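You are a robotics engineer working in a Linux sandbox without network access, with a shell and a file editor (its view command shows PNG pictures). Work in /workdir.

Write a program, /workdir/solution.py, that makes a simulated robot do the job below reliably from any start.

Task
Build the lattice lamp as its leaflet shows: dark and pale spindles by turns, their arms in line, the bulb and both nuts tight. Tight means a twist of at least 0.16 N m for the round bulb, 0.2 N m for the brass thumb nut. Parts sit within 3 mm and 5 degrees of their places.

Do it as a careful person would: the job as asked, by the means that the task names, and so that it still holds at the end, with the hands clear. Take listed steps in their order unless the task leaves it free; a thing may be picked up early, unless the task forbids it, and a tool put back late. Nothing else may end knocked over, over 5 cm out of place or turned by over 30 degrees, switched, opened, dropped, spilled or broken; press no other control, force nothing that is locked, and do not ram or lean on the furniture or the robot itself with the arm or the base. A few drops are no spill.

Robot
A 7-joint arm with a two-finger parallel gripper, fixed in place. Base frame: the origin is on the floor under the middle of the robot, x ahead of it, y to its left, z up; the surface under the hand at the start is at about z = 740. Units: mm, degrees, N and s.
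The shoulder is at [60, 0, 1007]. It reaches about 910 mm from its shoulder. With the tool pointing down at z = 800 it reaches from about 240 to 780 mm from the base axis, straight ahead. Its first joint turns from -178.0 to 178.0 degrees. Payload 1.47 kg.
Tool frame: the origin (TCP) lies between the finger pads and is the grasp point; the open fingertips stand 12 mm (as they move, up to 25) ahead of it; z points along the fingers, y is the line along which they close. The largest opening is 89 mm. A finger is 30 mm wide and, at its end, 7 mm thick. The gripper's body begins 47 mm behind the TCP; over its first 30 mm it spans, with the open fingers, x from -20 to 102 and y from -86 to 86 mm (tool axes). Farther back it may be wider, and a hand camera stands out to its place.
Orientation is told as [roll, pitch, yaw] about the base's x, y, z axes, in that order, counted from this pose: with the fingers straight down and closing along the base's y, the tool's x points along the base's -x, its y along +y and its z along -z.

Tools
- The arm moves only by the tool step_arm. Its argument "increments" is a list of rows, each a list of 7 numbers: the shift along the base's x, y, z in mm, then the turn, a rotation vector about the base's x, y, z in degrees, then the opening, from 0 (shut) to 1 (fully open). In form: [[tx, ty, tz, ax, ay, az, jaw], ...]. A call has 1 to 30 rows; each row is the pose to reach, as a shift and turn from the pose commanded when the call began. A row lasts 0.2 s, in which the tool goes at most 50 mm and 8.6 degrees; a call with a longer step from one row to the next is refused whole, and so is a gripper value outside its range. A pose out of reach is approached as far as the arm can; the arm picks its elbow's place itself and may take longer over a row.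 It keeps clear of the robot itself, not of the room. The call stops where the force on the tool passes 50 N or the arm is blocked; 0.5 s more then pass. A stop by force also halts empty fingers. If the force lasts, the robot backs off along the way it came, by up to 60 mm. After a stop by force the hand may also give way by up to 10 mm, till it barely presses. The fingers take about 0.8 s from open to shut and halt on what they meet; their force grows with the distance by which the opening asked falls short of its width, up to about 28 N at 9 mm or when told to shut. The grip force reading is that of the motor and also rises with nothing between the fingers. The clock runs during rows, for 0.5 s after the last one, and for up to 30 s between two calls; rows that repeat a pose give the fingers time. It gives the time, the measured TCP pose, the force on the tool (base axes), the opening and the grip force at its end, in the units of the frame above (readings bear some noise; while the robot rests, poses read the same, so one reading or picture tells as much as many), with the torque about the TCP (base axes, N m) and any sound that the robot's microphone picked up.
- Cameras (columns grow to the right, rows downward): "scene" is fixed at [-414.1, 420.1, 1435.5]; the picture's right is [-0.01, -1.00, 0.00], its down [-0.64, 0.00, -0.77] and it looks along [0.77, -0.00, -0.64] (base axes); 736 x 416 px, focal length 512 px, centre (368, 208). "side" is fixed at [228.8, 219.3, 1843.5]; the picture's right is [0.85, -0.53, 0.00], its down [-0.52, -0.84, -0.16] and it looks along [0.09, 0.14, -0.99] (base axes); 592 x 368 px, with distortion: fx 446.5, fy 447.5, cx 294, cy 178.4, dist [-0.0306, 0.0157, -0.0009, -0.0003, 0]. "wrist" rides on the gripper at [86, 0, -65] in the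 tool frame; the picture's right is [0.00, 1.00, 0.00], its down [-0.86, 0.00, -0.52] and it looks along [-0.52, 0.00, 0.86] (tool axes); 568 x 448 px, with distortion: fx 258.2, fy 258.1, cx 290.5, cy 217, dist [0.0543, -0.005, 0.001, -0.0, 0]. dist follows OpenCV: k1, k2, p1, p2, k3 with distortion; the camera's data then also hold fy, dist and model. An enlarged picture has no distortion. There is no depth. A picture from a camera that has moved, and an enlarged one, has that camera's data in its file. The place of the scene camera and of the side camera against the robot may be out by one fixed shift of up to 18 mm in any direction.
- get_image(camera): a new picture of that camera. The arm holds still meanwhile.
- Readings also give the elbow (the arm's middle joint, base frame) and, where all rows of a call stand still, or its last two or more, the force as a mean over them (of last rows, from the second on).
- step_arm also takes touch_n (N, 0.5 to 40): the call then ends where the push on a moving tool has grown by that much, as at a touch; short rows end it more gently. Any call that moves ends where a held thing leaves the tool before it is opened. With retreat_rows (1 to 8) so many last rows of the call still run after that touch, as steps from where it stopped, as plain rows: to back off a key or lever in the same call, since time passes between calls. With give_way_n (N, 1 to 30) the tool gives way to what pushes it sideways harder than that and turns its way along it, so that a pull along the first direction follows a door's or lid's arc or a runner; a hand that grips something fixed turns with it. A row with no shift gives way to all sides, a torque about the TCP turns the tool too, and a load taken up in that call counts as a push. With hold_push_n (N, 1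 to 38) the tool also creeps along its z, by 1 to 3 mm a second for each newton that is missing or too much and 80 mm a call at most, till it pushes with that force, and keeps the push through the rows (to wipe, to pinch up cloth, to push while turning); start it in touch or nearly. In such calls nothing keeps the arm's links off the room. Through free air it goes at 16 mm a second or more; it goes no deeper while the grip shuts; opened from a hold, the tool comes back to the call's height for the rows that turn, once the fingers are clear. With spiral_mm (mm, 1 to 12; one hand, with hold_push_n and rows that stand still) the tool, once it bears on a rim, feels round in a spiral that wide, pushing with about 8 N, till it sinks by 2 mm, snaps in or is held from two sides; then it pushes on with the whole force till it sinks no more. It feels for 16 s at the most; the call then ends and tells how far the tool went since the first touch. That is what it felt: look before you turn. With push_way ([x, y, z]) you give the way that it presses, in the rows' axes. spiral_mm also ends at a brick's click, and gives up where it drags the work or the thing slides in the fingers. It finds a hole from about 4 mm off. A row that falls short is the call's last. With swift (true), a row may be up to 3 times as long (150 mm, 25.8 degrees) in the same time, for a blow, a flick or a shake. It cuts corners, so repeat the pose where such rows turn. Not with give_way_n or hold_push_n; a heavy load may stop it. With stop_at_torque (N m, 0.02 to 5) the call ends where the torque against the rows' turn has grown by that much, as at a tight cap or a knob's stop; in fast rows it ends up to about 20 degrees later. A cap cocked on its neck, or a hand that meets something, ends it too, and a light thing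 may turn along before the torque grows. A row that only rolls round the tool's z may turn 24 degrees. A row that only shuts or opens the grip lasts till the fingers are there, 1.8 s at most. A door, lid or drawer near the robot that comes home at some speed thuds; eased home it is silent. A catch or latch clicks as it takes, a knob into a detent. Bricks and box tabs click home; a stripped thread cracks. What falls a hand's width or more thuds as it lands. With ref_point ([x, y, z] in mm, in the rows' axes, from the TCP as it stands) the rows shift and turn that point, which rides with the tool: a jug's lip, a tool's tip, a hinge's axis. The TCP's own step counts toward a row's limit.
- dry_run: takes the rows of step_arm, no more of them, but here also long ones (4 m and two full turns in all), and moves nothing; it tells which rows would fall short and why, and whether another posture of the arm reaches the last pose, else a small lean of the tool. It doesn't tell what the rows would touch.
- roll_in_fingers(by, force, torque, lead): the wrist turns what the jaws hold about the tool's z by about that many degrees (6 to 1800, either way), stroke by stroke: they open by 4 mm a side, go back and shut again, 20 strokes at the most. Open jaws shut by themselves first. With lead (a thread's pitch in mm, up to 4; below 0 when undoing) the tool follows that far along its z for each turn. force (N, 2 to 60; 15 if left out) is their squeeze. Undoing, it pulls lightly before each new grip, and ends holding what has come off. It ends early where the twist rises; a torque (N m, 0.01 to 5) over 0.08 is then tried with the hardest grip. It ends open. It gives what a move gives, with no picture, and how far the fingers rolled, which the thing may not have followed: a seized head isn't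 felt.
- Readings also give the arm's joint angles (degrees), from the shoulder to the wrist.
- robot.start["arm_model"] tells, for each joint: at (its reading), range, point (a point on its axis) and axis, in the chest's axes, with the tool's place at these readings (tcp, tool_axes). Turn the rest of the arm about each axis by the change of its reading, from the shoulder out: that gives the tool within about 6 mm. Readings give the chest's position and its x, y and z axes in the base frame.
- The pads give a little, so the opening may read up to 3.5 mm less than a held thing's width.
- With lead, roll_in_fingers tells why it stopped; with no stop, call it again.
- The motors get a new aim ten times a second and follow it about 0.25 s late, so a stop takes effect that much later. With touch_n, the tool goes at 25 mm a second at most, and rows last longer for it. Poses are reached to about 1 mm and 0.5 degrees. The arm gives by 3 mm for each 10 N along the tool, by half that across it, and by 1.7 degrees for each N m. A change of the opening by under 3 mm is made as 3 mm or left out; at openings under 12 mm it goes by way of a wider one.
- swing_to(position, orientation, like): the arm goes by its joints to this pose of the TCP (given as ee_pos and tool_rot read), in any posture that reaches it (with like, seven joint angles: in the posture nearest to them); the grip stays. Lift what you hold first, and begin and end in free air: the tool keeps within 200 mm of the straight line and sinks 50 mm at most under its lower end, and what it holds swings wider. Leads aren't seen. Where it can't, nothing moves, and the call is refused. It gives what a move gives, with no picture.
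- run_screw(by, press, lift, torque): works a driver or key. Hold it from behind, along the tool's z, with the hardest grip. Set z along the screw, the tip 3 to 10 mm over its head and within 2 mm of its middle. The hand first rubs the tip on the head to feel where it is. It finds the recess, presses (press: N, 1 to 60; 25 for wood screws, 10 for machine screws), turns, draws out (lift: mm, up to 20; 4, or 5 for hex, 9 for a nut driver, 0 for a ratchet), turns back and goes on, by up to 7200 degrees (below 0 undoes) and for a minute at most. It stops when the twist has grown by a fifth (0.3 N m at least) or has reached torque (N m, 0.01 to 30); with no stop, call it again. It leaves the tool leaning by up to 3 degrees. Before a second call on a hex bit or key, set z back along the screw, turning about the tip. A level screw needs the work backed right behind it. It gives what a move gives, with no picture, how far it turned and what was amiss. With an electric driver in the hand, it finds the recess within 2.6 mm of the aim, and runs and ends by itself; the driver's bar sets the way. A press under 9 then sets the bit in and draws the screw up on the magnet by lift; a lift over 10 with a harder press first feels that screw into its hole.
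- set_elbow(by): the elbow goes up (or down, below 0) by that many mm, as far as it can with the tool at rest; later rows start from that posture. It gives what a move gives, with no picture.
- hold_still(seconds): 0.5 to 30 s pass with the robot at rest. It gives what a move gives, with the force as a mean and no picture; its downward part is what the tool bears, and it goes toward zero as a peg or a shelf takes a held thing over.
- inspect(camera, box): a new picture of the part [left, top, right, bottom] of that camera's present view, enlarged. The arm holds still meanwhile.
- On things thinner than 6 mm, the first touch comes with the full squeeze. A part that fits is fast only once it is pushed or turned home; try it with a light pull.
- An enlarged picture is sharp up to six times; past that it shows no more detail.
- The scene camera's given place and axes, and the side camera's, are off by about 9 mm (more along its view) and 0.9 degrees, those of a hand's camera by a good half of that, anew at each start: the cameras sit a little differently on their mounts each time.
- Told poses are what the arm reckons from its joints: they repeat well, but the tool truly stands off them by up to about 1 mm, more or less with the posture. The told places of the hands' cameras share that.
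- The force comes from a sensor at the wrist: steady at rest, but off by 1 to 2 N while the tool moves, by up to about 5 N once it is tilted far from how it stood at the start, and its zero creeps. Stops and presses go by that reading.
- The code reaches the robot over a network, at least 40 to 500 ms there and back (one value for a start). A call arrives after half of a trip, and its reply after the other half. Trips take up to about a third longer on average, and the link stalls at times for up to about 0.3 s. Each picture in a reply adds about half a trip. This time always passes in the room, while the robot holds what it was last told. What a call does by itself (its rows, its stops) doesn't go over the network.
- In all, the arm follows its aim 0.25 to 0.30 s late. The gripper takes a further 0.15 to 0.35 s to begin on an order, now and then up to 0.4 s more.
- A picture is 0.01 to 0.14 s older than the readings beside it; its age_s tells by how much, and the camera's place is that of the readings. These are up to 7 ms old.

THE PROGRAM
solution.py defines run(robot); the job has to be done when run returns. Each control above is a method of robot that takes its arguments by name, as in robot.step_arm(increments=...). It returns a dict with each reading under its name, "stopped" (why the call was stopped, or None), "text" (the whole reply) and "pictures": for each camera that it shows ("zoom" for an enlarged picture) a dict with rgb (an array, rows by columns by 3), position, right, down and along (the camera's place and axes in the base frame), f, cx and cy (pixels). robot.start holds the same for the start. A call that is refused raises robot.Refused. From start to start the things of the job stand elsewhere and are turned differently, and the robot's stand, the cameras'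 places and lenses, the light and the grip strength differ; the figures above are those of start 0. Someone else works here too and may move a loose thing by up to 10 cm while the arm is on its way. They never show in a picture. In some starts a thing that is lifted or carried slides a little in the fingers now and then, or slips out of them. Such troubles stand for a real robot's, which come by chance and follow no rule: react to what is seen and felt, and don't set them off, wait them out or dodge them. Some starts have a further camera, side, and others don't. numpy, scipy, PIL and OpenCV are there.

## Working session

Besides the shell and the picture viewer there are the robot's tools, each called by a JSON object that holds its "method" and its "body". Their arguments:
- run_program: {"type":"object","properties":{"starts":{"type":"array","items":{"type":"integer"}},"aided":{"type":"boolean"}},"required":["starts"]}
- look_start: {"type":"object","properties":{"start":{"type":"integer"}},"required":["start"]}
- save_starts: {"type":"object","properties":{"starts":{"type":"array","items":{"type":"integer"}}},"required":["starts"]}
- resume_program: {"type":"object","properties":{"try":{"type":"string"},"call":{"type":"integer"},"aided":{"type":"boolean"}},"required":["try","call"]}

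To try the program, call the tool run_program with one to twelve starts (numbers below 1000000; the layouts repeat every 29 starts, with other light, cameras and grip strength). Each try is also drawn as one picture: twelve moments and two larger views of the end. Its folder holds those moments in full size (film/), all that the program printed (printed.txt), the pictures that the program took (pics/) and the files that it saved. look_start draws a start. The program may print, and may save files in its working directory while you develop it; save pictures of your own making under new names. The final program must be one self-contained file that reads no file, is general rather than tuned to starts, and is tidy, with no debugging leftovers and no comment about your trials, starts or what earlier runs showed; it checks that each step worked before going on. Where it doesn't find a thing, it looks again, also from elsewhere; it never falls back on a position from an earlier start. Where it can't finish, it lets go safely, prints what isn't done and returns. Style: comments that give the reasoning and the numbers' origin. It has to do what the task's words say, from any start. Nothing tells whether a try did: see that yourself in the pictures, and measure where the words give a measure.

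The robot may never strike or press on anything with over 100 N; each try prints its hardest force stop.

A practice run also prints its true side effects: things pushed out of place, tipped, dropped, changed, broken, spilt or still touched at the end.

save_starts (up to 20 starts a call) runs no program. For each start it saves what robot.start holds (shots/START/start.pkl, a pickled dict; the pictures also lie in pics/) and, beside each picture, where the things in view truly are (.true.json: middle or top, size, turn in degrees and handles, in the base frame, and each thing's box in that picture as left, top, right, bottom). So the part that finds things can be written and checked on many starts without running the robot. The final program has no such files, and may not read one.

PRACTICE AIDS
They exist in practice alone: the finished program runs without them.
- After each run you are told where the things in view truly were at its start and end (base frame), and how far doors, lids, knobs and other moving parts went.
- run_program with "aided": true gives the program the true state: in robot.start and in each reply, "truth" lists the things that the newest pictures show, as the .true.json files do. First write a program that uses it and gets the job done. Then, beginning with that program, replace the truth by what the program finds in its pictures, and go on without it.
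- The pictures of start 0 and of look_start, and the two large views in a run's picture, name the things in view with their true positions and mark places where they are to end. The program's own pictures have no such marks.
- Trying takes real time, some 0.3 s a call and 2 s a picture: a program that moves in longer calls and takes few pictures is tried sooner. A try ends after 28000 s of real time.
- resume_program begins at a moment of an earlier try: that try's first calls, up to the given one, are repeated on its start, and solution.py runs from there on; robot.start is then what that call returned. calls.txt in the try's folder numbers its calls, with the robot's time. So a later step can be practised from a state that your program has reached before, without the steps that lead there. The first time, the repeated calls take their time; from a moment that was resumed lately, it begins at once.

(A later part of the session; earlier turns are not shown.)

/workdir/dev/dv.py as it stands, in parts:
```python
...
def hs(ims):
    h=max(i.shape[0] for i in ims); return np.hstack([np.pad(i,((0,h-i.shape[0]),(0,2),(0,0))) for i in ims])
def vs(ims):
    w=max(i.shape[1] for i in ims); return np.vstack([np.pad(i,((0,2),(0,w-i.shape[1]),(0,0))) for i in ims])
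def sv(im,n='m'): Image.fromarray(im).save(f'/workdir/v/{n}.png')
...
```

```bash
cd /workdir && cat src/10_shapes.py src/30_vision.py
```

```text
import numpy as np
import cv2
from scipy import ndimage
from scipy.spatial.transform import Rotation

# ---------------------------------------------------------------------------
# Geometry.  Lengths are mm, angles degrees, forces N.  A pose is a 4x4 matrix.
# ---------------------------------------------------------------------------
UP = np.array([0., 0., 1.])


def unit(v):
    v = np.asarray(v, float)
    return v / np.maximum(np.linalg.norm(v, axis=-1, keepdims=True), 1e-9)


def wrap(angle):
    return (angle + 180.) % 360. - 180.


def bearing(v):
    return np.degrees(np.arctan2(v[1], v[0]))


def angle_between(a, b):
    return np.degrees(np.arccos(np.clip(np.dot(unit(a), unit(b)), -1., 1.)))


def shift(x=0., y=0., z=0.):
    T = np.eye(4)
    T[:3, 3] = x, y, z
    return T


def turn(axis, angle):
    """Pose turned about the 'x', 'y' or 'z' axis."""
    i, j = {'x': (1, 2), 'y': (2, 0), 'z': (0, 1)}[axis]
    T = np.eye(4)
    T[i, i] = T[j, j] = np.cos(np.radians(angle))
    T[j, i] = np.sin(np.radians(angle))
    T[i, j] = -T[j, i]
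    return T


def twist(v):
    """Pose from a shift and a rotation vector in radians."""
    T = shift(*v[:3])
    T[:3, :3] = cv2.Rodrigues(np.array(v[3:], float))[0]
    return T


def untwist(T):
    return np.r_[T[:3, 3], Rotation.from_matrix(T[:3, :3]).as_rotvec()]


def inverse(T):
    out = np.eye(4)
    out[:3, :3] = T[:3, :3].T
    out[:3, 3] = -T[:3, :3].T @ T[:3, 3]
    return out


def apply(T, points):
    return np.asarray(points, float) @ T[:3, :3].T + T[:3, 3]


def spaced(lo, hi, step):
    """Middles of equal pieces of lo..hi, none longer than step."""
    n = max(1, int(np.ceil((hi - lo) / step)))
    return lo + (np.arange(n) + .5) * (hi - lo) / n


def circle(radius, z, step):
    a = spaced(0., 2 * np.pi, min(step / radius, .6))
    c, s = np.cos(a), np.sin(a)
    return np.c_[radius * c, radius * s, np.full_like(a, z)], np.c_[-s, c, 0 * a]


class Box:
    """A block; the spans are given in the frame 'at'."""

    def __init__(self, x, y, z, at=np.eye(4), colour=None):
        spans = np.array([x, y, z], float)
        self.half = (spans[:, 1] - spans[:, 0]) / 2
        self.at = at @ shift(*spans.mean(axis=1))
        self.colour = colour

    def distance(self, P):
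        q = np.abs(P) - self.half
        return np.linalg.norm(np.maximum(q, 0.), axis=-1) + np.minimum(q.max(axis=-1), 0.)

    def edges(self, eye, step):
        """Points and directions of the edges that border a face turned to the eye."""
        points, ways = [np.zeros((0, 3))], [np.zeros((0, 3))]
        for k in range(3):
            i, j = (k + 1) % 3, (k + 2) % 3
            along = spaced(-self.half[k], self.half[k], step)
            for si, sj in ((1, 1), (1, -1), (-1, 1), (-1, -1)):
                if si * eye[i] > self.half[i] or sj * eye[j] > self.half[j]:
                    P = np.zeros((len(along), 3))
                    P[:, k], P[:, i], P[:, j] = along, si * self.half[i], sj * self.half[j]
                    points.append(P)
                    ways.append(np.tile(np.eye(3)[k], (len(P), 1)))
        return np.vstack(points), np.vstack(ways)

    def skin(self, step):
        ticks = [np.linspace(-h, h, int(np.ceil(2 * h / step)) + 1) for h in self.half]
        P = np.stack(np.meshgrid(*ticks), -1).reshape(-1, 3)
        return P[self.distance(P) > -1e-6]


class Lathe:
    """A turned shape about z; the profile lists (radius, z) with z rising."""

    def __init__(self, profile, at=np.eye(4), colour=None):
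        r, z = np.array(profile, float).T
        middle = (z[0] + z[-1]) / 2
        self.r, self.z = np.r_[0., r, 0.], np.r_[z[0], z, z[-1]] - middle
        self.half = np.array([r.max(), r.max(), self.z[-1]])
        self.at = at @ shift(z=middle)
        self.colour = colour
        self.normal = unit(np.c_[np.diff(self.z), -np.diff(self.r)])

    def distance(self, P):
        radial = np.hypot(P[..., 0], P[..., 1]) - np.interp(P[..., 2], self.z[1:-1], self.r[1:-1])
        return np.maximum(radial, np.abs(P[..., 2]) - self.half[2])

    def edges(self, eye, step):
        """Creases, and the outline where the surface turns away from the eye."""
        points, ways = [np.zeros((0, 3))], [np.zeros((0, 3))]
        for i in range(1, len(self.r) - 1):
            P, way = circle(self.r[i], self.z[i], step)
            outward = (P[:, :2] * (eye[:2] - P[:, :2])).sum(axis=1) / self.r[i]
            before, after = (n[0] * outward + n[1] * (eye[2] - self.z[i]) > 0 for n in self.normal[i - 1:i + 1])
            crease = self.normal[i - 1] @ self.normal[i] < .75      # bends by over 41 degrees
            keep = (before | after) if crease else (before != after)
            points.append(P[keep])
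            ways.append(way[keep])
            nr, nz = self.normal[i]
            cos = (self.r[i] + nz / max(nr, 1e-6) * (self.z[i] - eye[2])) / max(np.hypot(*eye[:2]), 1e-6)
            if nr > 1e-6 and abs(cos) < 1:
                for a in np.arctan2(eye[1], eye[0]) + np.arccos(cos) * np.array([1, -1]):
                    A, B = (np.array([self.r[k] * np.cos(a), self.r[k] * np.sin(a), self.z[k]]) for k in (i, i + 1))
                    part = spaced(0., 1., step / np.linalg.norm(B - A))
                    points.append(A + part[:, None] * (B - A))
                    ways.append(np.tile(unit(B - A), (len(part), 1)))
        return np.vstack(points), np.vstack(ways)

    def skin(self, step):
        rings = []
        for i in range(len(self.r) - 1):
            length = np.hypot(self.r[i + 1] - self.r[i], self.z[i + 1] - self.z[i])
            for t in np.linspace(0, 1, int(np.ceil(length / step)) + 1)[1:]:
                radius = max(.1, self.r[i] + t * (self.r[i + 1] - self.r[i]))
                rings.append(circle(radius, self.z[i] + t * (self.z[i + 1] - self.z[i]), step)[0])
        return np.vstack(rings)


class Rim:
    """The mouth of a hole that opens toward z: an edge to see, no solid."""

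    def __init__(self, radius, at):
        self.radius, self.at = radius, at

    def edges(self, eye, step):
        P, way = circle(self.radius, 0., step / 2)
        return (P, way) if eye[2] > .2 * np.linalg.norm(eye) else (P[:0], way[:0])


class Shape:
    """Solids and rims in one frame."""

    def __init__(self, *pieces):
        self.pieces = pieces
        self.solids = [p for p in pieces if not isinstance(p, Rim)]
        self.skin = np.vstack([apply(s.at, s.skin(5.)) for s in self.solids])
        self.centre = (self.skin.min(axis=0) + self.skin.max(axis=0)) / 2
        self.radius = np.linalg.norm(self.skin - self.centre, axis=1).max()

    def distance(self, P):
        return np.min([s.distance(apply(inverse(s.at), P)) for s in self.solids], axis=0)

    def hides(self, eye, P):
        """Which of the points are hidden from the eye, both given in the shape's frame."""
        hidden = np.zeros(len(P), bool)
        for solid in self.solids:
            back = inverse(solid.at)
            start = apply(back, P)
            ray = unit(apply(back, eye) - start)
            ray[np.abs(ray) < 1e-9] = 1e-9
            ends = np.stack([(-solid.half - start) / ray, (solid.half - start) / ray])
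            near = np.maximum(ends.min(axis=0).max(axis=1), 0.)
            far = ends.max(axis=0).min(axis=1)
            hit = np.flatnonzero(~hidden & (far > near + .3))
            if len(hit):
                t = near[hit, None] + (far - near)[hit, None] * spaced(0., 1., 1 / 3 if isinstance(solid, Box) else 1 / 24)
                depth = solid.distance(start[hit, None] + t[..., None] * ray[hit, None])
                hidden[hit] = depth.min(axis=1) < -.25
        return hidden

    def edges(self, eye, step):
        found = [(p.at, p.edges(apply(inverse(p.at), eye), step)) for p in self.pieces]
        P = np.vstack([apply(at, e[0]) for at, e in found])
        way = np.vstack([e[1] @ at[:3, :3].T for at, e in found])
        seen = ~self.hides(eye, P)
        return P[seen], way[seen]


# ---------------------------------------------------------------------------
# Seeing: shapes are fitted to the edges in the hand camera's pictures.
# ---------------------------------------------------------------------------
class Thing:
    """A thing on the table or in the hand."""

    def __init__(self, kind, pose):
        self.kind, self.pose = kind, pose
        self.built = False      # it sits in its place on the lamp

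    @property
    def shape(self):
        return SHAPES[self.kind]

    @property
    def centre(self):
        return apply(self.pose, self.shape.centre)

    @property
    def lean(self):
        return angle_between(self.pose[:3, 2], UP)


def sample(image, uv):
    """The image's values at pixel places of any array shape."""
    flat = np.clip(uv.reshape(-1, 2), -9, 9999).astype(np.float32)
    count = len(flat)
    flat = np.pad(flat, ((0, 1024 - count % 1024), (0, 0))).reshape(-1, 1024, 2)
    values = cv2.remap(image, flat, None, cv2.INTER_LINEAR)
    return values.reshape(-1, image.shape[2])[:count].reshape(uv.shape[:-1] + image.shape[2:])


class View:
    """A picture without distortion, its edges, and where the camera and the tool were."""

    def __init__(self, picture, tool, opening, camera):
        self.tool, self.opening, self.camera = tool, opening, camera
        self.told = shift(*picture['position'])
        axes = np.array([picture['right'], picture['down'], picture['along']]).T
        self.told[:3, :3] = Rotation.from_matrix(axes).as_matrix()
        self.f = picture['f']
        self.middle = np.array([picture['cx'], picture['cy']]) - .5     # told from the pixel's corner
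        rgb = np.ascontiguousarray(picture['rgb'][..., :3])
        if picture.get('dist') is not None:
            lens, ideal = (np.array([[self.f, 0, self.middle[0]], [0, fy, self.middle[1]], [0, 0, 1]])
                           for fy in (picture.get('fy', self.f), self.f))
            maps = cv2.initUndistortRectifyMap(lens, np.array(picture['dist'], float), None, ideal,
                                               rgb.shape[1::-1], cv2.CV_32FC1)
            rgb = cv2.remap(rgb, *maps, cv2.INTER_CUBIC, borderMode=cv2.BORDER_REPLICATE)
        self.rgb = rgb
        self.size = np.array(rgb.shape[1::-1])
        # Logarithms make steps in brightness and hue independent of the light.
        log = np.log(rgb.astype(np.float32) + 12.)
        r, g, b = log.transpose(2, 0, 1)
        self.tone = cv2.GaussianBlur(np.dstack([(r + g + b) / 3, r - g, g - b]), (0, 0), .8)
        gx, gy = (cv2.Sobel(self.tone, cv2.CV_32F, *d) / 8 for d in ((1, 0), (0, 1)))
        # Squaring the gradient as a complex number keeps its line but not its sign.
        self.field = np.dstack([(gx * gx - gy * gy).sum(axis=2), (2 * gx * gy).sum(axis=2)])
        self.grain = max(.004, 2.2 * np.sqrt(np.median(np.linalg.norm(self.field, axis=2))))
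        self._soft = {}

    @property
    def pose(self):
        return self.told @ self.camera.error

    def project(self, X):
        """Pixels and depths of points."""
        local = apply(inverse(self.pose), X)
        depth = np.maximum(local[..., 2], 1.)
        return self.middle + self.f * local[..., :2] / depth[..., None], depth

    def ray(self, uv):
        return np.concatenate([(uv - self.middle) / self.f, np.ones(uv.shape[:-1] + (1,))], -1) @ self.pose[:3, :3].T

    def within(self, uv, margin=2):
        return ((uv >= margin) & (uv <= self.size - 1 - margin)).all(axis=-1)

    def clear(self, X, others):
        """Which points lie in the picture with neither the hand nor another thing before them."""
        eye = self.pose[:3, 3]
        seen = self.within(self.project(X)[0])
        if not seen.any():
            return seen
        middle = X[seen].mean(axis=0)
        spread = np.linalg.norm(X[seen] - middle, axis=1).max()
        for shape, pose in [(finger_screen(round(self.opening)), self.tool)] + [(t.shape, t.pose) for t in others]:
            offset = apply(pose, shape.centre) - eye
            nearest = np.clip(offset @ unit(middle - eye), 0., np.linalg.norm(middle - eye)) * unit(middle - eye)
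            if np.linalg.norm(offset - nearest) < shape.radius + spread and seen.any():
                back = inverse(pose)
                seen[seen] = ~shape.hides(apply(back, eye), apply(back, X[seen]))
        return seen

    def outline(self, shape, pose, others=(), gap=4.):
        """The shape's visible edge points, some pixels apart, and the edges' normals in the picture."""
        uv, depth = self.project(apply(pose, shape.centre))
        if depth < 20 or not self.within(uv, -1.2 * shape.radius * self.f / depth):
            return np.zeros((0, 3)), np.zeros((0, 2))
        P, way = shape.edges(apply(inverse(pose), self.pose[:3, 3]), max(gap * depth / self.f, shape.radius / 45))
        X, way = apply(pose, P), way @ pose[:3, :3].T
        seen = self.clear(X, others)
        along = unit(self.project(X[seen] + .2 * way[seen])[0] - self.project(X[seen])[0])
        return X[seen], np.c_[-along[:, 1], along[:, 0]]

    def nearest_edges(self, X, normal, slack):
        """For each point: how far along its normal the likeliest edge lies (px), and its strength (0..1)."""
        uv, depth = self.project(X)
        sigma = np.clip(slack * self.f / depth, 1., 14.)
        reach = int(2.5 * sigma.max()) + 1
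        steps = np.arange(-reach, reach + 1.)
        field = sample(self.field, uv[:, None] + steps[:, None] * normal[:, None])
        response = np.sqrt(np.maximum((field * doubled(normal)[:, None]).sum(axis=2), 0.))
        left, mid, right = response[:, :-2], response[:, 1:-1], response[:, 2:]
        offset = steps[1:-1] + .5 * (left - right) / np.minimum(left + right - 2 * mid, -1e-9)
        strength = mid ** 2 / (mid ** 2 + self.grain ** 2) * ((mid >= left) & (mid > right))
        liking = strength * mid ** .5 * np.exp(-.5 * (steps[1:-1] / sigma[:, None]) ** 2)
        best = np.arange(len(X)), liking.argmax(axis=1)
        return np.clip(offset[best], -reach, reach), strength[best], sigma

    def soft(self, blur):
        """The edge field, evened out in strength and spread by so many pixels."""
        blur = max(.5, round(2 * blur) / 2)
        if blur not in self._soft:
            level = np.linalg.norm(self.field, axis=2, keepdims=True) + (1.5 * self.grain) ** 2
            self._soft[blur] = cv2.GaussianBlur(self.field / level, (0, 0), blur) * np.sqrt(1 + blur * blur / 1.5)
        return self._soft[blur]


def doubled(normal):
    return np.c_[normal[:, 0] ** 2 - normal[:, 1] ** 2, 2 * normal[:, 0] * normal[:, 1]]


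def equations(view, thing, others, slack):
    """Linear equations that tie the thing's and the camera's small motions to the edges seen."""
    X, normal = view.outline(thing.shape, thing.pose, others)
    if len(X) < 6:
        return None
    offset, strength, sigma = view.nearest_edges(X, normal, slack)
    local = apply(inverse(view.pose), X)
    gain = view.f / local[:, 2:] * np.c_[normal, -(normal * local[:, :2]).sum(axis=1) / local[:, 2]]
    world = gain @ view.pose[:3, :3].T
    of_thing = np.c_[world, np.cross(X - thing.centre, world)]
    of_camera = -np.c_[gain, np.cross(local, gain)]
    # Neighbouring points share their errors, so a point counts as 2 px of noise.
    weight = strength / (1 + (offset / sigma) ** 2) ** 2 / np.maximum(sigma, 2.) ** 2
    return of_thing, of_camera, offset, weight


def moved(thing, step):
    """The thing's pose after a shift and a turn about its centre, in base axes."""
    return shift(*thing.centre) @ twist(step) @ shift(*-thing.centre) @ thing.pose


def doubt(spreads, frame=np.eye(4)):
    """Inverse covariance from three spreads in mm and three in degrees along a frame's axes."""
    axes = np.kron(np.eye(2), frame[:3, :3])
    return axes @ np.diag(1 / np.r_[spreads[:3], np.radians(spreads[3:])] ** 2) @ axes.T


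def fit(thing, views, others, stiffness, slacks=(3., 2., 1.2, .7, .4, .3)):
    """Move the thing onto its edges; stiffness tells how firmly it is held to where it was."""
    total = np.zeros(6)
    for slack in slacks:
        H, g = stiffness.copy(), -stiffness @ total
        for view in views:
            rows = equations(view, thing, others, slack)
            if rows:
                J, _, offset, weight = rows
                H += (J.T * weight) @ J
                g += (J.T * weight) @ offset
        step = np.linalg.solve(H, g)
        thing.pose = moved(thing, step)
        total += step


def match(thing, views, others):
    """The share of the thing's visible edges that the pictures bear out, and their number."""
    hits = count = 0
    for view in views:
        X, normal = view.outline(thing.shape, thing.pose, others)
        if len(X) >= 6:
            offset, strength, sigma = view.nearest_edges(X, normal, .5)
            hits += (strength * np.exp(-.5 * (offset / sigma) ** 2)).sum()
            count += len(X)
    return hits / max(count, 1), count


class Camera:
    """How the hand camera truly sits against its told place."""

    def __init__(self):
        self.error = np.eye(4)

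    def calibrate(self, sightings, slacks):
        """Fit the error together with things' poses; a sighting is (thing, views, others, stiffness)."""
        size = 6 + 6 * len(sightings)
        prior = np.zeros((size, size))
        prior[:6, :6] = doubt([5, 5, 5, .6, .6, .6])      # the mount's stated scatter
        for k, sighting in enumerate(sightings, 1):
            prior[6 * k:6 * k + 6, 6 * k:6 * k + 6] = sighting[3]
        total = np.r_[untwist(self.error), np.zeros(size - 6)]
        for slack in slacks:
            H, g = prior.copy(), -prior @ total
            for k, (thing, views, others, _) in enumerate(sightings, 1):
                index = np.r_[0:6, 6 * k:6 * k + 6]
                for view in views:
                    rows = equations(view, thing, others, slack)
                    if rows:
                        J, weight = np.c_[rows[1], rows[0]], rows[3]
                        H[np.ix_(index, index)] += (J.T * weight) @ J
                        g[index] += (J.T * weight) @ rows[2]
            step = np.linalg.solve(H, g)
            total += step
            self.error = self.error @ twist(step[:6])
            for k, sighting in enumerate(sightings, 1):
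                sighting[0].pose = moved(sighting[0], step[6 * k:6 * k + 6])
```

```bash
cd /workdir && cat src/50_arm.py dev/dv.py dev/e3.py dev/mont.py
```

```text
# ---------------------------------------------------------------------------
# Moving the arm.
# ---------------------------------------------------------------------------
TOOL_DOWN = turn('y', 180.)     # the pose that told orientations are counted from
FULL_OPENING = 89.


def hand_pose(place, heading, tilt=0.):
    """Tool pose with the camera's side toward the heading; a positive tilt lowers that side."""
    return shift(*place) @ turn('z', heading) @ turn('y', tilt) @ turn('x', 180.)


class Arm:
    """The robot's controls in terms of tool poses."""

    def __init__(self, robot):
        self.robot = robot
        self.jaw = 1.
        self.note(robot.start)
        model = robot.start['arm_model']
        self.shoulder = np.array(robot.start['chest position']) + model['point'][0]
        self.camera = Camera()
        self.first_view = self.view(robot.start['pictures']['wrist'])
        self.mount = inverse(self.pose) @ self.first_view.told

    def note(self, reply):
        self.reply = reply
        self.pose = shift(*reply['ee_pos'])
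        self.pose[:3, :3] = Rotation.from_euler('xyz', reply['tool_rot'], degrees=True).as_matrix()
        self.pose = self.pose @ TOOL_DOWN
        self.opening = reply['gripper_width']
        self.force = np.array(reply['wrist_force'])
        self.joints = np.array(reply['joint angles'])
        return reply['stopped']

    def view(self, picture):
        return View(picture, self.pose, self.opening, self.camera)

    def wide(self):
        return self.view(self.robot.get_image(camera='wrist')['pictures']['wrist'])

    def posture(self, T):
        """Wrist point, forearm direction, distance from the shoulder, wrist bend and roll, elbow up.

        From the arm's model: upper arm 298, forearm 351 with its axis 12.7 degrees off the line
        to the elbow, and a wrist that lies 247 behind the TCP and 76 beside the tool's axis."""
        z, x = T[..., :3, 2], T[..., :3, 0]
        wrist = knuckle = T[..., :3, 3] - 247 * z
        for _ in range(5):
            line = wrist - self.shoulder
            span = np.linalg.norm(line, axis=-1)
            corner = np.arccos(np.clip((span ** 2 + 351 ** 2 - 298 ** 2) / (2 * 351 * span), -1, 1))
            pitch = (np.arcsin(line[..., 2] / span) - corner - np.radians(12.7))[..., None]
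            forearm = np.cos(pitch) * unit(line * [1, 1, 0]) + np.sin(pitch) * UP
            cos = (forearm * z).sum(axis=-1)
            beside = unit(forearm - cos[..., None] * z)
            wrist = knuckle - 76 * beside
        roll = np.arctan2((np.cross(beside, x) * z).sum(axis=-1), (beside * x).sum(axis=-1))
        return wrist, forearm, span, np.degrees(np.arccos(np.clip(cos, -1, 1))), np.degrees(roll)

    def polar(self, T):
        """A pose as bearing and distance from the first joint, height, the tool's lean (2) and its roll."""
        line = T[:3, 3] - self.shoulder
        R = turn('z', -bearing(line))[:3, :3] @ T[:3, :3]
        axis = np.cross(-UP, R[:, 2])
        lean = unit(axis) * angle_between(-UP, R[:, 2])
        upright = Rotation.from_rotvec(-lean, degrees=True).as_matrix() @ R
        return np.array([bearing(line), np.hypot(*line[:2]), T[2, 3], lean[0], lean[1], -bearing(upright[:, 0])])

    def from_polar(self, v):
        lean = twist(np.r_[0, 0, 0, np.radians(v[3:5]), 0])
        return (shift(*self.shoulder[:2], v[2]) @ turn('z', v[0]) @ shift(v[1]) @ lean
                @ turn('z', -v[5]) @ turn('x', 180.))

    def arc(self, start, end):
        """Poses round the first joint; the roll takes the way that the last joint allows."""
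        a, b = self.polar(start), self.polar(end)
        a[5] = self.joints[6] + wrap(a[5] - self.joints[6])
        roll = self.posture(end)[4]
        b[5] = roll + wrap(b[5] - roll)
        fine = [self.from_polar(a + t * (b - a)) for t in np.linspace(0, 1, 9)]
        count = 8 * max(self.steps(p, q, 42., 7.5) for p, q in zip(fine, fine[1:]))
        return [self.from_polar(a + t * (b - a)) for t in np.linspace(0, 1, int(count) + 2)[1:]]

    @staticmethod
    def steps(start, end, mm, degrees):
        change = untwist(inverse(start) @ end)
        return max(np.linalg.norm(change[:3]) / mm, np.degrees(np.linalg.norm(change[3:])) / degrees)

    def line(self, start, end, mm=35.):
        count = int(self.steps(start, end, mm, min(7.5, mm / 3))) + 1
        spin = untwist(inverse(start) @ end) * [0, 0, 0, 1, 1, 1]
        return [shift(*t * (end[:3, 3] - start[:3, 3])) @ start @ twist(t * spin)
                for t in np.linspace(0, 1, count + 1)[1:]]

    def rows(self, poses, origin):
        return [[float(v) for v in np.r_[T[:3, 3] - origin[:3, 3],
                                         np.degrees(untwist(T @ inverse(origin))[3:]), self.jaw]] for T in poses]

    def follow(self, poses, **options):
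        """Go through the poses; tells why the arm stopped, if it did."""
        while poses:
            # A call's turn is kept under half a turn, where rotation vectors flip.
            count = 1
            while count < min(len(poses), 30) and self.steps(self.pose, poses[count], 1e9, 150.) < 1:
                count += 1
            stopped = self.note(self.robot.step_arm(increments=self.rows(poses[:count], self.pose), **options))
            if stopped:
                return stopped
            poses = poses[count:]
        return None

    def glide(self, target, mm=35., **options):
        return self.follow(self.line(self.pose, target, mm), **options)

    def set_opening(self, width):
        self.jaw = float(np.clip(width / FULL_OPENING, 0., 1.))
        return self.follow([self.pose])
import sys, glob, pickle, time, json
sys.path.insert(0,'/workdir/dev')
from PIL import Image
import functools
for _f in sorted(glob.glob('/workdir/src/*.py')): exec(compile(open(_f).read(),_f,'exec'))
if 'finger_screen' not in globals():
    @functools.lru_cache(None)
    def finger_screen(w): return Shape(*[Box((-17,17),sorted((s*(w/2-1),s*(w/2+14))),(-45,27)) for s in (1,-1)])
    SHAPES={}
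def oldview(p,cam):
    T=np.eye(4); T[:3,:3]=p['R']; T[:3,3]=p['p']; return View(p,T,p['width'],cam)
def overlay(view,things,others=(),s=2,crop=True,gamma=.7,pad=12):
    im=cv2.resize((255*(view.rgb/255.)**gamma).astype('uint8'),None,fx=s,fy=s,interpolation=cv2.INTER_CUBIC); al=[]
    for t in things:
        X,n=view.outline(t.shape,t.pose,[o for o in others if o is not t]); uv=(view.project(X)[0]+.5)*s-.5; al.append(uv)
        for u in uv: cv2.circle(im,(int(round(u[0])),int(round(u[1]))),1 if s>1.5 else 0,(0,255,255),-1)
    if crop and sum(map(len,al)):
        al=np.vstack(al); lo=np.maximum(al.min(0)-pad*s,0).astype(int); hi=(al.max(0)+pad*s).astype(int); im=im[lo[1]:hi[1],lo[0]:hi[0]]
    return im
def hs(ims):
    h=max(i.shape[0] for i in ims); return np.hstack([np.pad(i,((0,h-i.shape[0]),(0,2),(0,0))) for i in ims])
def vs(ims):
    w=max(i.shape[1] for i in ims); return np.vstack([np.pad(i,((0,2),(0,w-i.shape[1]),(0,0))) for i in ims])
def sv(im,n='m'): Image.fromarray(im).save(f'/workdir/v/{n}.png')
def show(T): return np.r_[T[:3,3].round(1), Rotation.from_matrix(T[:3,:3]).as_euler('xyz',degrees=True).round(2)].tolist()
def tune(build,dims,thing,views,others=(),steps=(1.,.5,.25,.1),fixed=(),refit=None):
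    "coordinate search of dims on a sharp edge score"
    def score():
        SHAPES[thing.kind]=build(**dims); tot=0;n=0
        for v in views:
            X,nn=v.outline(thing.shape,thing.pose,others,gap=3.)
            if len(X)<3: continue
            o,s,sg=v.nearest_edges(X,nn,slack); tot+=(s*(np.exp(-.5*(o/sg)**2)-.4)).sum()
        return tot
    for st in steps:
        slack=max(st*.9,.25)
        for rep in range(2):
            for k in dims:
                if k in fixed: continue
                x=dims[k]; c=[]
                for d in (-1,-.5,0,.5,1):
                    dims[k]=x+d*st; c.append((score(),-abs(d),dims[k]))
                dims[k]=round(max(c)[2],3)
            score()
            if refit: refit(slack)
    return dims
np.set_printoptions(suppress=True,precision=2,linewidth=170)
import pickle, time
SHAPES={}
def run(robot):
    a = Arm(robot); log=[]; t0=time.time()
    def shot(name, box=None, cam='wrist'):
        r = robot.get_image(camera=cam) if box is None else robot.inspect(camera=cam, box=box)
        pic = dict(list(r['pictures'].values())[0]); pic.update(name=name, p=a.pose[:3,3].copy(), R=a.pose[:3,:3].copy(), q=a.joints.copy(), width=a.opening); log.append(pic)
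    def go(T):
        s=a.follow(a.arc(a.pose,T)); print(s, np.round(T[:3,3]), np.round(a.pose[:3,3]-T[:3,3],1), np.degrees(untwist(inverse(T)@a.pose)[3:]).round(2), a.joints, np.round(a.posture(T)[2:],1), round(time.time()-t0))
    az0 = bearing(np.array(robot.start['truth'][0]['centre'])-a.shoulder)
    a.glide(shift(z=max(0,1080-a.pose[2,3]))@a.pose)
    def station(az,r,side): 
        return shift(*a.shoulder[:2])@turn('z',az)@shift(r,0,1080)@turn('z',side*90)@turn('y',-15)@shift(-86*0,0,0)@turn('x',180)
    for k in range(-4,5):
        go(station(az0+13*k-9,400,1)); shot(f'in{k}')
    for k in range(5,-6,-1):
        go(station(az0+10*k+6,590,-1)); shot(f'out{k}')
    go(station(az0+40,560,0)); shot('f_open'); shot('fz_open',[130,200,450,448])
    for w in (50,20,0):
        a.set_opening(w); print(a.opening); shot(f'fz_{w}',[170,220,410,409])
    a.set_opening(89)
    for d in [(1,0,0),(1,0,0),(1,0,0),(-.5,0,0),(-.5,0,0),(0,.3,0),(0,.3,0),(0,.3,0),(0,0,0),(0,0,0),(0,0,-5),(0,0,-5),(3,3,0),(0,0,0)]:
        p=a.pose[:3,3].copy(); a.note(robot.step_arm(increments=[list(d)+[0,0,0,1]]*2)); print(d,(a.pose[:3,3]-p).round(1),a.reply['tool_rot'])
    pickle.dump(log,open('log.pkl','wb'))
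import sys, pickle, numpy as np
from PIL import Image, ImageDraw
def mont(pics, out, cols=3, scale=1., gamma=1.):
    ims=[Image.fromarray((255*(p['rgb']/255.)**gamma).astype('uint8')) for p in pics]
    ims=[i.resize((int(i.width*scale),int(i.height*scale)), Image.LANCZOS) for i in ims]
    w=max(i.width for i in ims); h=max(i.height for i in ims); rows=(len(ims)+cols-1)//cols
    M=Image.new('RGB',(w*cols,h*rows))
    for k,(i,p) in enumerate(zip(ims,pics)):
        ImageDraw.Draw(i).text((3,3),str(p.get('name','')),fill='red'); M.paste(i,(k%cols*w,k//cols*h))
    M.save(out)
if __name__=='__main__':
    L=pickle.load(open(sys.argv[1],'rb'))
    idx=eval(sys.argv[2]); 
    mont([dict(L[i],name=f"{i} {L[i].get('name','')}") for i in idx],'/workdir/v/m.png',int(sys.argv[3]) if len(sys.argv)>3 else 3,float(sys.argv[4]) if len(sys.argv)>4 else 1., float(sys.argv[5]) if len(sys.argv)>5 else 1.)
```

```bash
cd /workdir && cat dev/m1.py dev/m2.py dev/rect.py; ls start0/pics shots/1 shots/1/pics; cat start0/pics/000_scene.true.json 2>/dev/null | head -c 1500
```

```text
exec(open('/workdir/dev/dv.py').read())
A=pickle.load(open('runs/005_start0/log.pkl','rb')); B=pickle.load(open('runs/006_start0/log.pkl','rb'))
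cam=Camera()
def plinth(bx,by,bz,row,hx,hy,hz,pitch,rim,bore,rodx,rodr,rodz,sy,sx,sz,si,so,ky,kr,kz,fr,fz,kb):
    P=[Box((-bx,bx),(-by,by),(0,bz)),Box((-hx,hx),(row-hy,row+hy),(bz,hz))]
    P+=[Rim(rim,shift(k*pitch,row,hz)) for k in range(-2,3)]
    P+=[Lathe([(rodr,hz),(rodr,rodz)],shift(s*rodx,row,0)) for s in (1,-1)]
    P+=[Box((-sx,sx),(sy+si,sy+so),(bz,sz)),Box((-sx,sx),(sy-so,sy-si),(bz,sz))]
    P+=[Lathe([(fr,bz),(fr,bz+1),(kr,bz+fz),(kr,kz)],shift(0,ky,0)),Rim(kb,shift(0,ky,kz))]
    return Shape(*P)
d=dict(bx=135,by=72.5,bz=18,row=-42.5,hx=120,hy=14,hz=38,pitch=36,rim=6,bore=5,rodx=103,rodr=4,rodz=210,sy=-14.5,sx=98,sz=36,si=3,so=7,ky=37.5,kr=13,kz=62,fr=20,fz=4,kb=8.5)
SHAPES['plinth']=plinth(**d)
t=Thing('plinth',shift(444,391,740)@turn('z',-49))
V=[oldview(A[i],cam) for i in (0,1,3,5,7,9,11,13,14)]+[oldview(B[22],cam)]
st=doubt([20,20,5,.05,.05,5])
t0=time.time(); cam.calibrate([(t,V,[],st)],(5,4,3,2,1.5,1,.7,.5)); print(time.time()-t0,show(t.pose),show(cam.error),match(t,V,[]))
def refit(s): cam.calibrate([(t,V,[],st)],(s,s))
print(tune(plinth,d,t,V[1:8],steps=(2,1,.5,.2),refit=refit,fixed=('bore',)))
print(show(t.pose),show(cam.error),match(t,V,[]))
pickle.dump(cam.error,open('dev/cam0.pkl','wb'))
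sv(hs([overlay(V[1],[t],s=1.5),overlay(V[6],[t],s=1.5)]))
exec(open('/workdir/dev/dv.py').read())
A=pickle.load(open('runs/005_start0/log.pkl','rb')); B=pickle.load(open('runs/006_start0/log.pkl','rb'))
cam=Camera(); cam.error=pickle.load(open('dev/cam0.pkl','rb'))
exec(open('dev/m1.py').read().split('cam=Camera()')[1].split("d=dict")[0])
d=dict(bx=134.3,by=72,bz=22,row=-42.5,hx=120,hy=14,hz=42,pitch=36,rim=5.3,bore=5,rodx=103,rodr=3.7,rodz=210,sy=-14.5,sx=99,sz=40.5,si=3.1,so=7,ky=39.7,kr=13,kz=72.5,fr=20,fz=8,kb=8.6)
SHAPES['plinth']=plinth(**d)
t=Thing('plinth',shift(443.2,389.3,740)@turn('z',-49.5))
V=[oldview(A[i],cam) for i in (0,1,3,5,7,9,11,13,14)]+[oldview(B[22],cam)]
st=doubt([20,20,1,.05,.05,5])
def refit(s): cam.calibrate([(t,V,[],st)],(s,s))
refit(2);refit(1)
print(tune(plinth,d,t,V[1:8]+V[9:],steps=(1,.4,.2),refit=refit,fixed=('bore','pitch','rodz','hx')))
print(show(t.pose),show(cam.error),match(t,V,[]))
pickle.dump(cam.error,open('dev/cam0.pkl','wb'))
ims=[]
def do(kind,build,d,pose,idx,st,fixed=(),steps=(1.5,.8,.4,.2),s=1.3):
    SHAPES[kind]=build(**d); t=Thing(kind,pose); V=[oldview(B[i],cam) for i in idx]
    fit(t,V,[],st,(6,5,4,3,2,1,1))
    tune(build,d,t,V,steps=steps,fixed=fixed,refit=lambda s: fit(t,V,[],st,(s,s)))
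    print(kind,d,show(t.pose),match(t,V,[])); ims.extend(overlay(v,[t],s=s) for v in V[:3]); return t
def spindle(tr,tc,cr,cz,n1,br,bz,n2,kb,kh,ar,ax,an,at):
    h=[(n2,kh),(4.5,kh+3.),(br-1.2,bz-3.8),(br,bz),(br-1.2,bz+3.8),(n1,cz),(cr,cz),(cr,31),(tr,31),(tr,40-tc),(tr-tc,40)]
    arm=[(an,9),(an,11),(ar,ax),(at,17.5)]
    return Shape(Lathe([(r,-z) for r,z in h[::-1]]+h,shift(z=40)),Box((-kb,kb),(-kb,kb),(40-kh,40+kh)),*[Lathe(arm,shift(z=40)@turn('y',s*90)) for s in (1,-1)])
flat=doubt([9,9,2,.3,.3,9])
do('spindle',spindle,dict(tr=5,tc=1.2,cr=8.5,cz=27,n1=4.5,br=8,bz=20,n2=7,kb=9,kh=10,ar=5,ax=14.3,an=2.5,at=2.5),shift(260,681,751)@turn('z',-45),(18,19,17),flat)
def post(R,c,n1,b1,z1,n2,z2,b2,bore):
    h=[(b2,0),(b2-1,4.),(n2,z2),(b1-1,z1-4.),(b1,z1),(b1-1,z1+4.),(n1,31-c),(R,31-c),(R,31)]
    return Shape(Lathe([(r,-z) for r,z in h[:0:-1]]+h,shift(z=31)),Rim(bore,shift(z=62)))
do('post',post,dict(R=11.7,c=6,n1=8,b1=11.3,z1=16.5,n2=8,z2=8.5,b2=11.5,bore=4.5),shift(144,359,740),(12,13,14),doubt([9,9,2,.3,.3,.01]))
def nut(R,h,r,H): return Shape(Lathe([(R,0),(R,h),(r,H)]))
do('nut',nut,dict(R=13,h=15,r=3,H=28),shift(495,113,740),(25,26,24),doubt([9,9,.5,.3,.3,.01]),steps=(3,1.5,.8,.4,.2))
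def mid(L,W,H,r,rodx,r2): return Shape(Box((-L,L),(-W,W),(0,H)),*[Rim(r,shift(k*36,0,H)) for k in range(-2,3)],*[Rim(r2,shift(k*rodx,0,H)) for k in (-1,1)])
do('mid',mid,dict(L=120,W=14,H=20,r=5.5,rodx=103,r2=5),shift(102,536,740)@turn('z',136),(15,16),doubt([9,9,.5,.3,.3,9]),s=.8)
def top(L,W,H,rodx,r2,cx,cy,cz): return Shape(Box((-L,L),(-W,W),(0,H)),Box((-cx,cx),(-cy,cy),(H,H+cz)),*[Rim(r2,shift(k*rodx,0,H)) for k in (-1,1)])
do('top',top,dict(L=120,W=14,H=16,rodx=103,r2=5,cx=58,cy=6,cz=10),shift(335,276,740)@turn('z',-56.5),(22,21,23),doubt([9,9,.5,.3,.3,9]),s=.8,steps=(3,1.5,.8,.4,.2))
sv(vs([hs(ims[:9]),hs(ims[9:11]+ims[11:13])]))
import sys; sys.path.insert(0,'/workdir/dev')
from base import *
import cv2
from PIL import Image
def proj(q,X):
    v=(X-q['position'])@np.array([q['right'],q['down'],q['along']]).T
    x,y=v[...,0]/v[...,2],v[...,1]/v[...,2]
    if 'dist' in q:
        k1,k2,p1,p2,k3=q['dist']; r=x*x+y*y; g=1+k1*r+k2*r*r
        x,y=x*g+2*p1*x*y+p2*(r+2*x*x), y*g+p1*(r+2*y*y)+2*p2*x*y
    return np.stack([x*q['f']+q['cx']-.5,y*q['f']+q['cy']-.5],-1)
def rect(q,o,e1,e2,r1,r2,s,grid=10,gamma=.7):
    a,b=np.meshgrid(np.arange(r1[0],r1[1],1/s),np.arange(r2[1],r2[0],-1/s))
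    X=np.array(o)+a[...,None]*np.array(e1)+b[...,None]*np.array(e2)
    u=proj(q,X).astype('f4')
    im=(255*(cv2.remap(q['rgb'],u[...,0],u[...,1],cv2.INTER_CUBIC)/255.)**gamma).astype('uint8')
    ov=im.copy()
    for x in range(int(np.ceil(r1[0]/grid))*grid,int(r1[1]),grid):
        c=int(round((x-r1[0])*s)); cv2.line(ov,(c,0),(c,im.shape[0]),(0,255,255),1)
    for y in range(int(np.ceil(r2[0]/grid))*grid,int(r2[1]),grid):
        c=int(round((r2[1]-y)*s)); cv2.line(ov,(0,c),(im.shape[1],c),(0,255,255),1)
    im=cv2.addWeighted(im,.75,ov,.25,0)
    k=1 if grid*s>28 else 2
    for x in range(int(np.ceil(r1[0]/grid/k))*grid*k,int(r1[1]),grid*k): cv2.putText(im,str(x),(int((x-r1[0])*s)-6,10),0,.33,(255,0,0))
    for y in range(int(np.ceil(r2[0]/grid/k))*grid*k,int(r2[1]),grid*k): cv2.putText(im,str(y),(0,int((r2[1]-y)*s)+3),0,.33,(255,0,0))
    return im
def hs(ims):
    h=max(i.shape[0] for i in ims); return np.hstack([np.pad(i,((0,h-i.shape[0]),(0,0),(0,0))) for i in ims])
def vs(ims):
    w=max(i.shape[1] for i in ims); return np.vstack([np.pad(i,((0,0),(0,w-i.shape[1]),(0,0))) for i in ims])
def sv(im,n='m'): Image.fromarray(im).save(f'/workdir/v/{n}.png')
shots/1:
pics
start.pkl

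shots/1/pics:
000_scene.json
000_scene.png
000_scene.true.json
000_side.json
000_side.png
000_side.true.json
000_wrist.json
000_wrist.png
000_wrist.true.json

start0/pics:
000_scene.json
000_scene.png
000_side.json
000_side.png
000_wrist.json
000_wrist.png
```

View /workdir/start0/pics/000_scene.png

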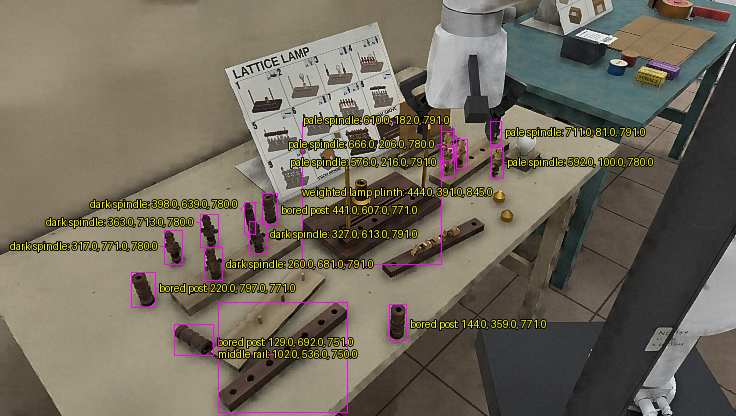

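```bash
cd /workdir && python3 dev/mont.py runs/007_start1/log.pkl "[1,3,5,7,11,13,15,17,20]" 3 1 0.8
```

```text
(no output)
```

View /workdir/v/m.png

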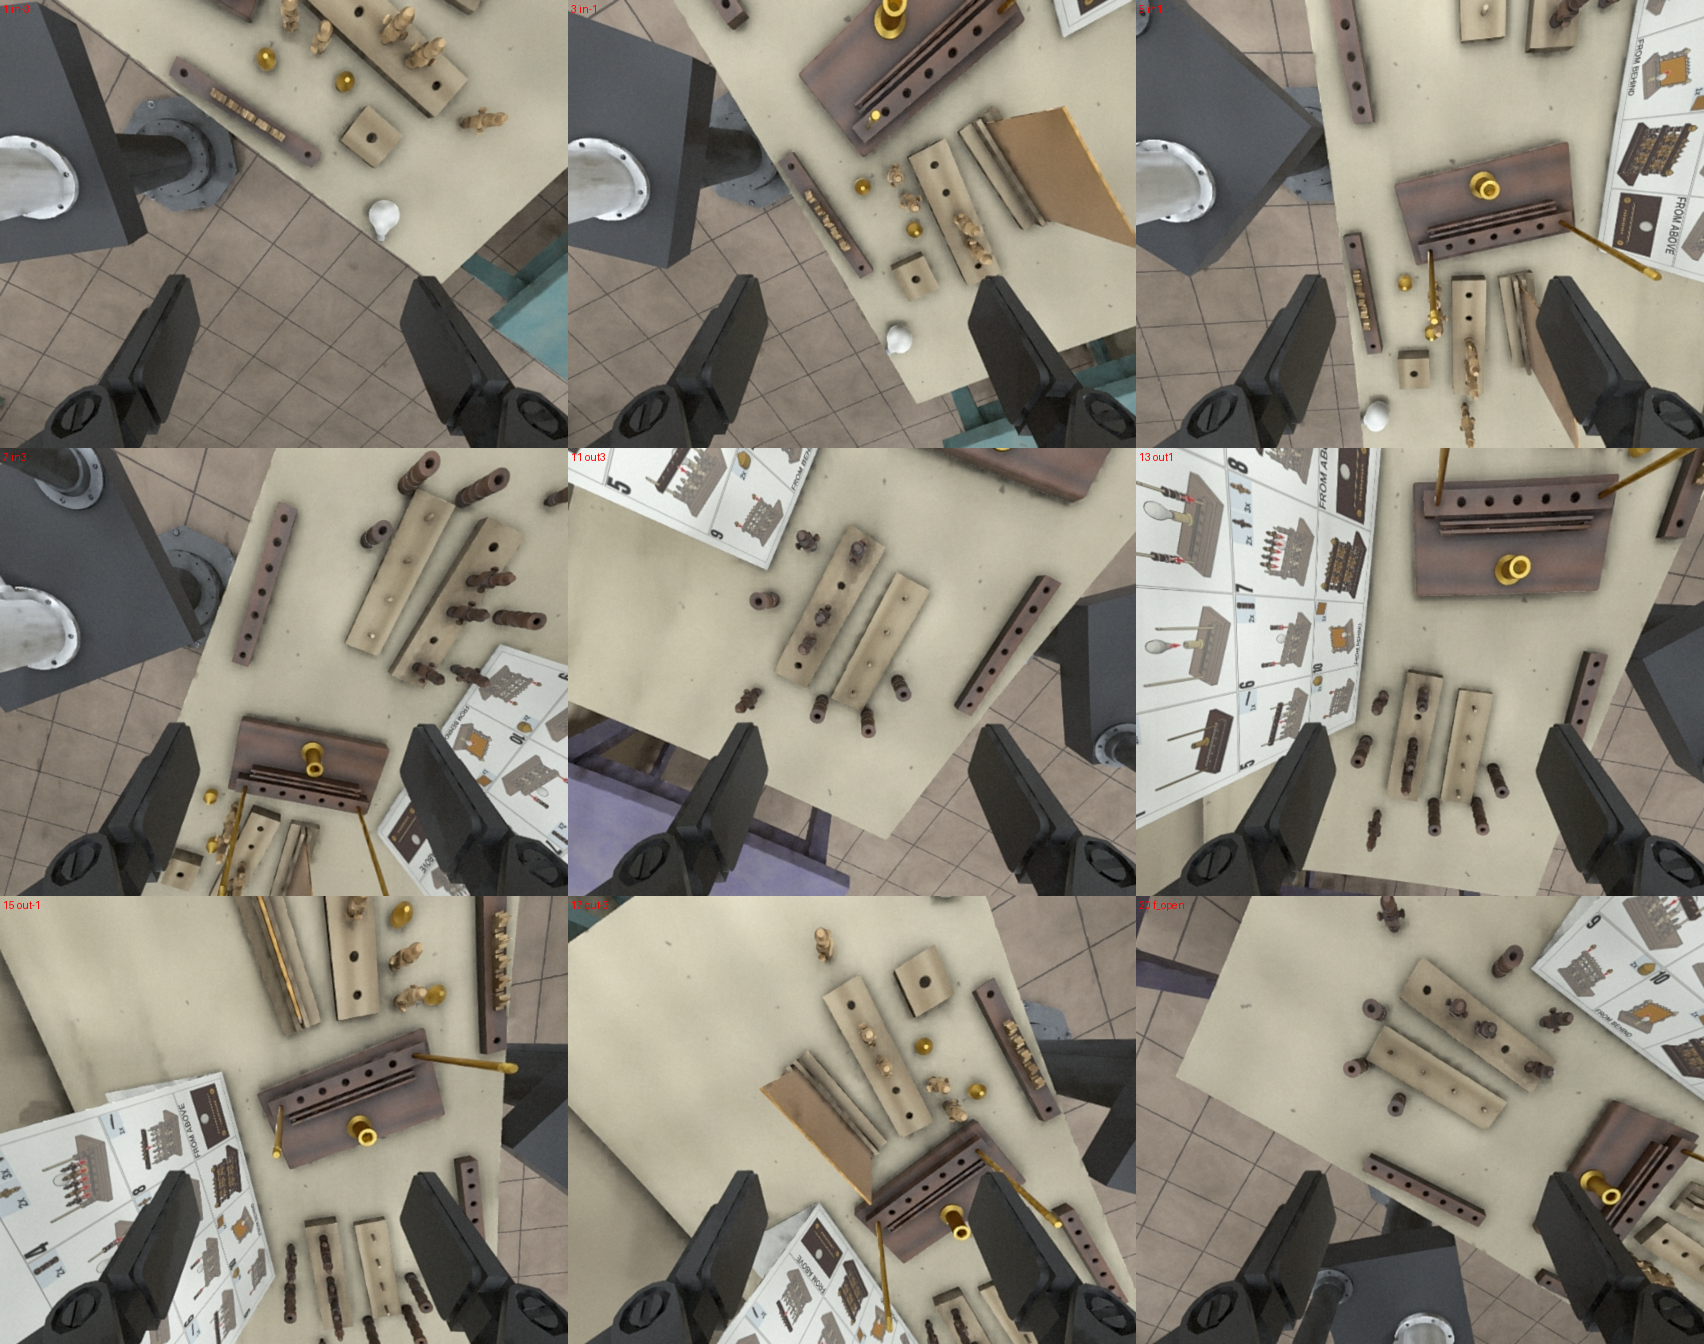

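```bash
cd /workdir && cat > dev/t1.py <<'E'
exec(open('/workdir/dev/dv.py').read())
ims=[]
for s in (1,2,4,8,10,13,14,17,18,19):
    L=pickle.load(open(f'runs/007_start{s}/log.pkl','rb'))
    im=L[14]['rgb'][0:420,0:230]
    ims.append(cv2.resize(np.ascontiguousarray(np.rot90(im,-1)),None,fx=1.15,fy=1.15,interpolation=cv2.INTER_CUBIC))
sv(vs([hs(ims[0:4]),hs(ims[4:8]),hs(ims[8:])]))
E
python3 dev/t1.py
```

```text
(no output)
```

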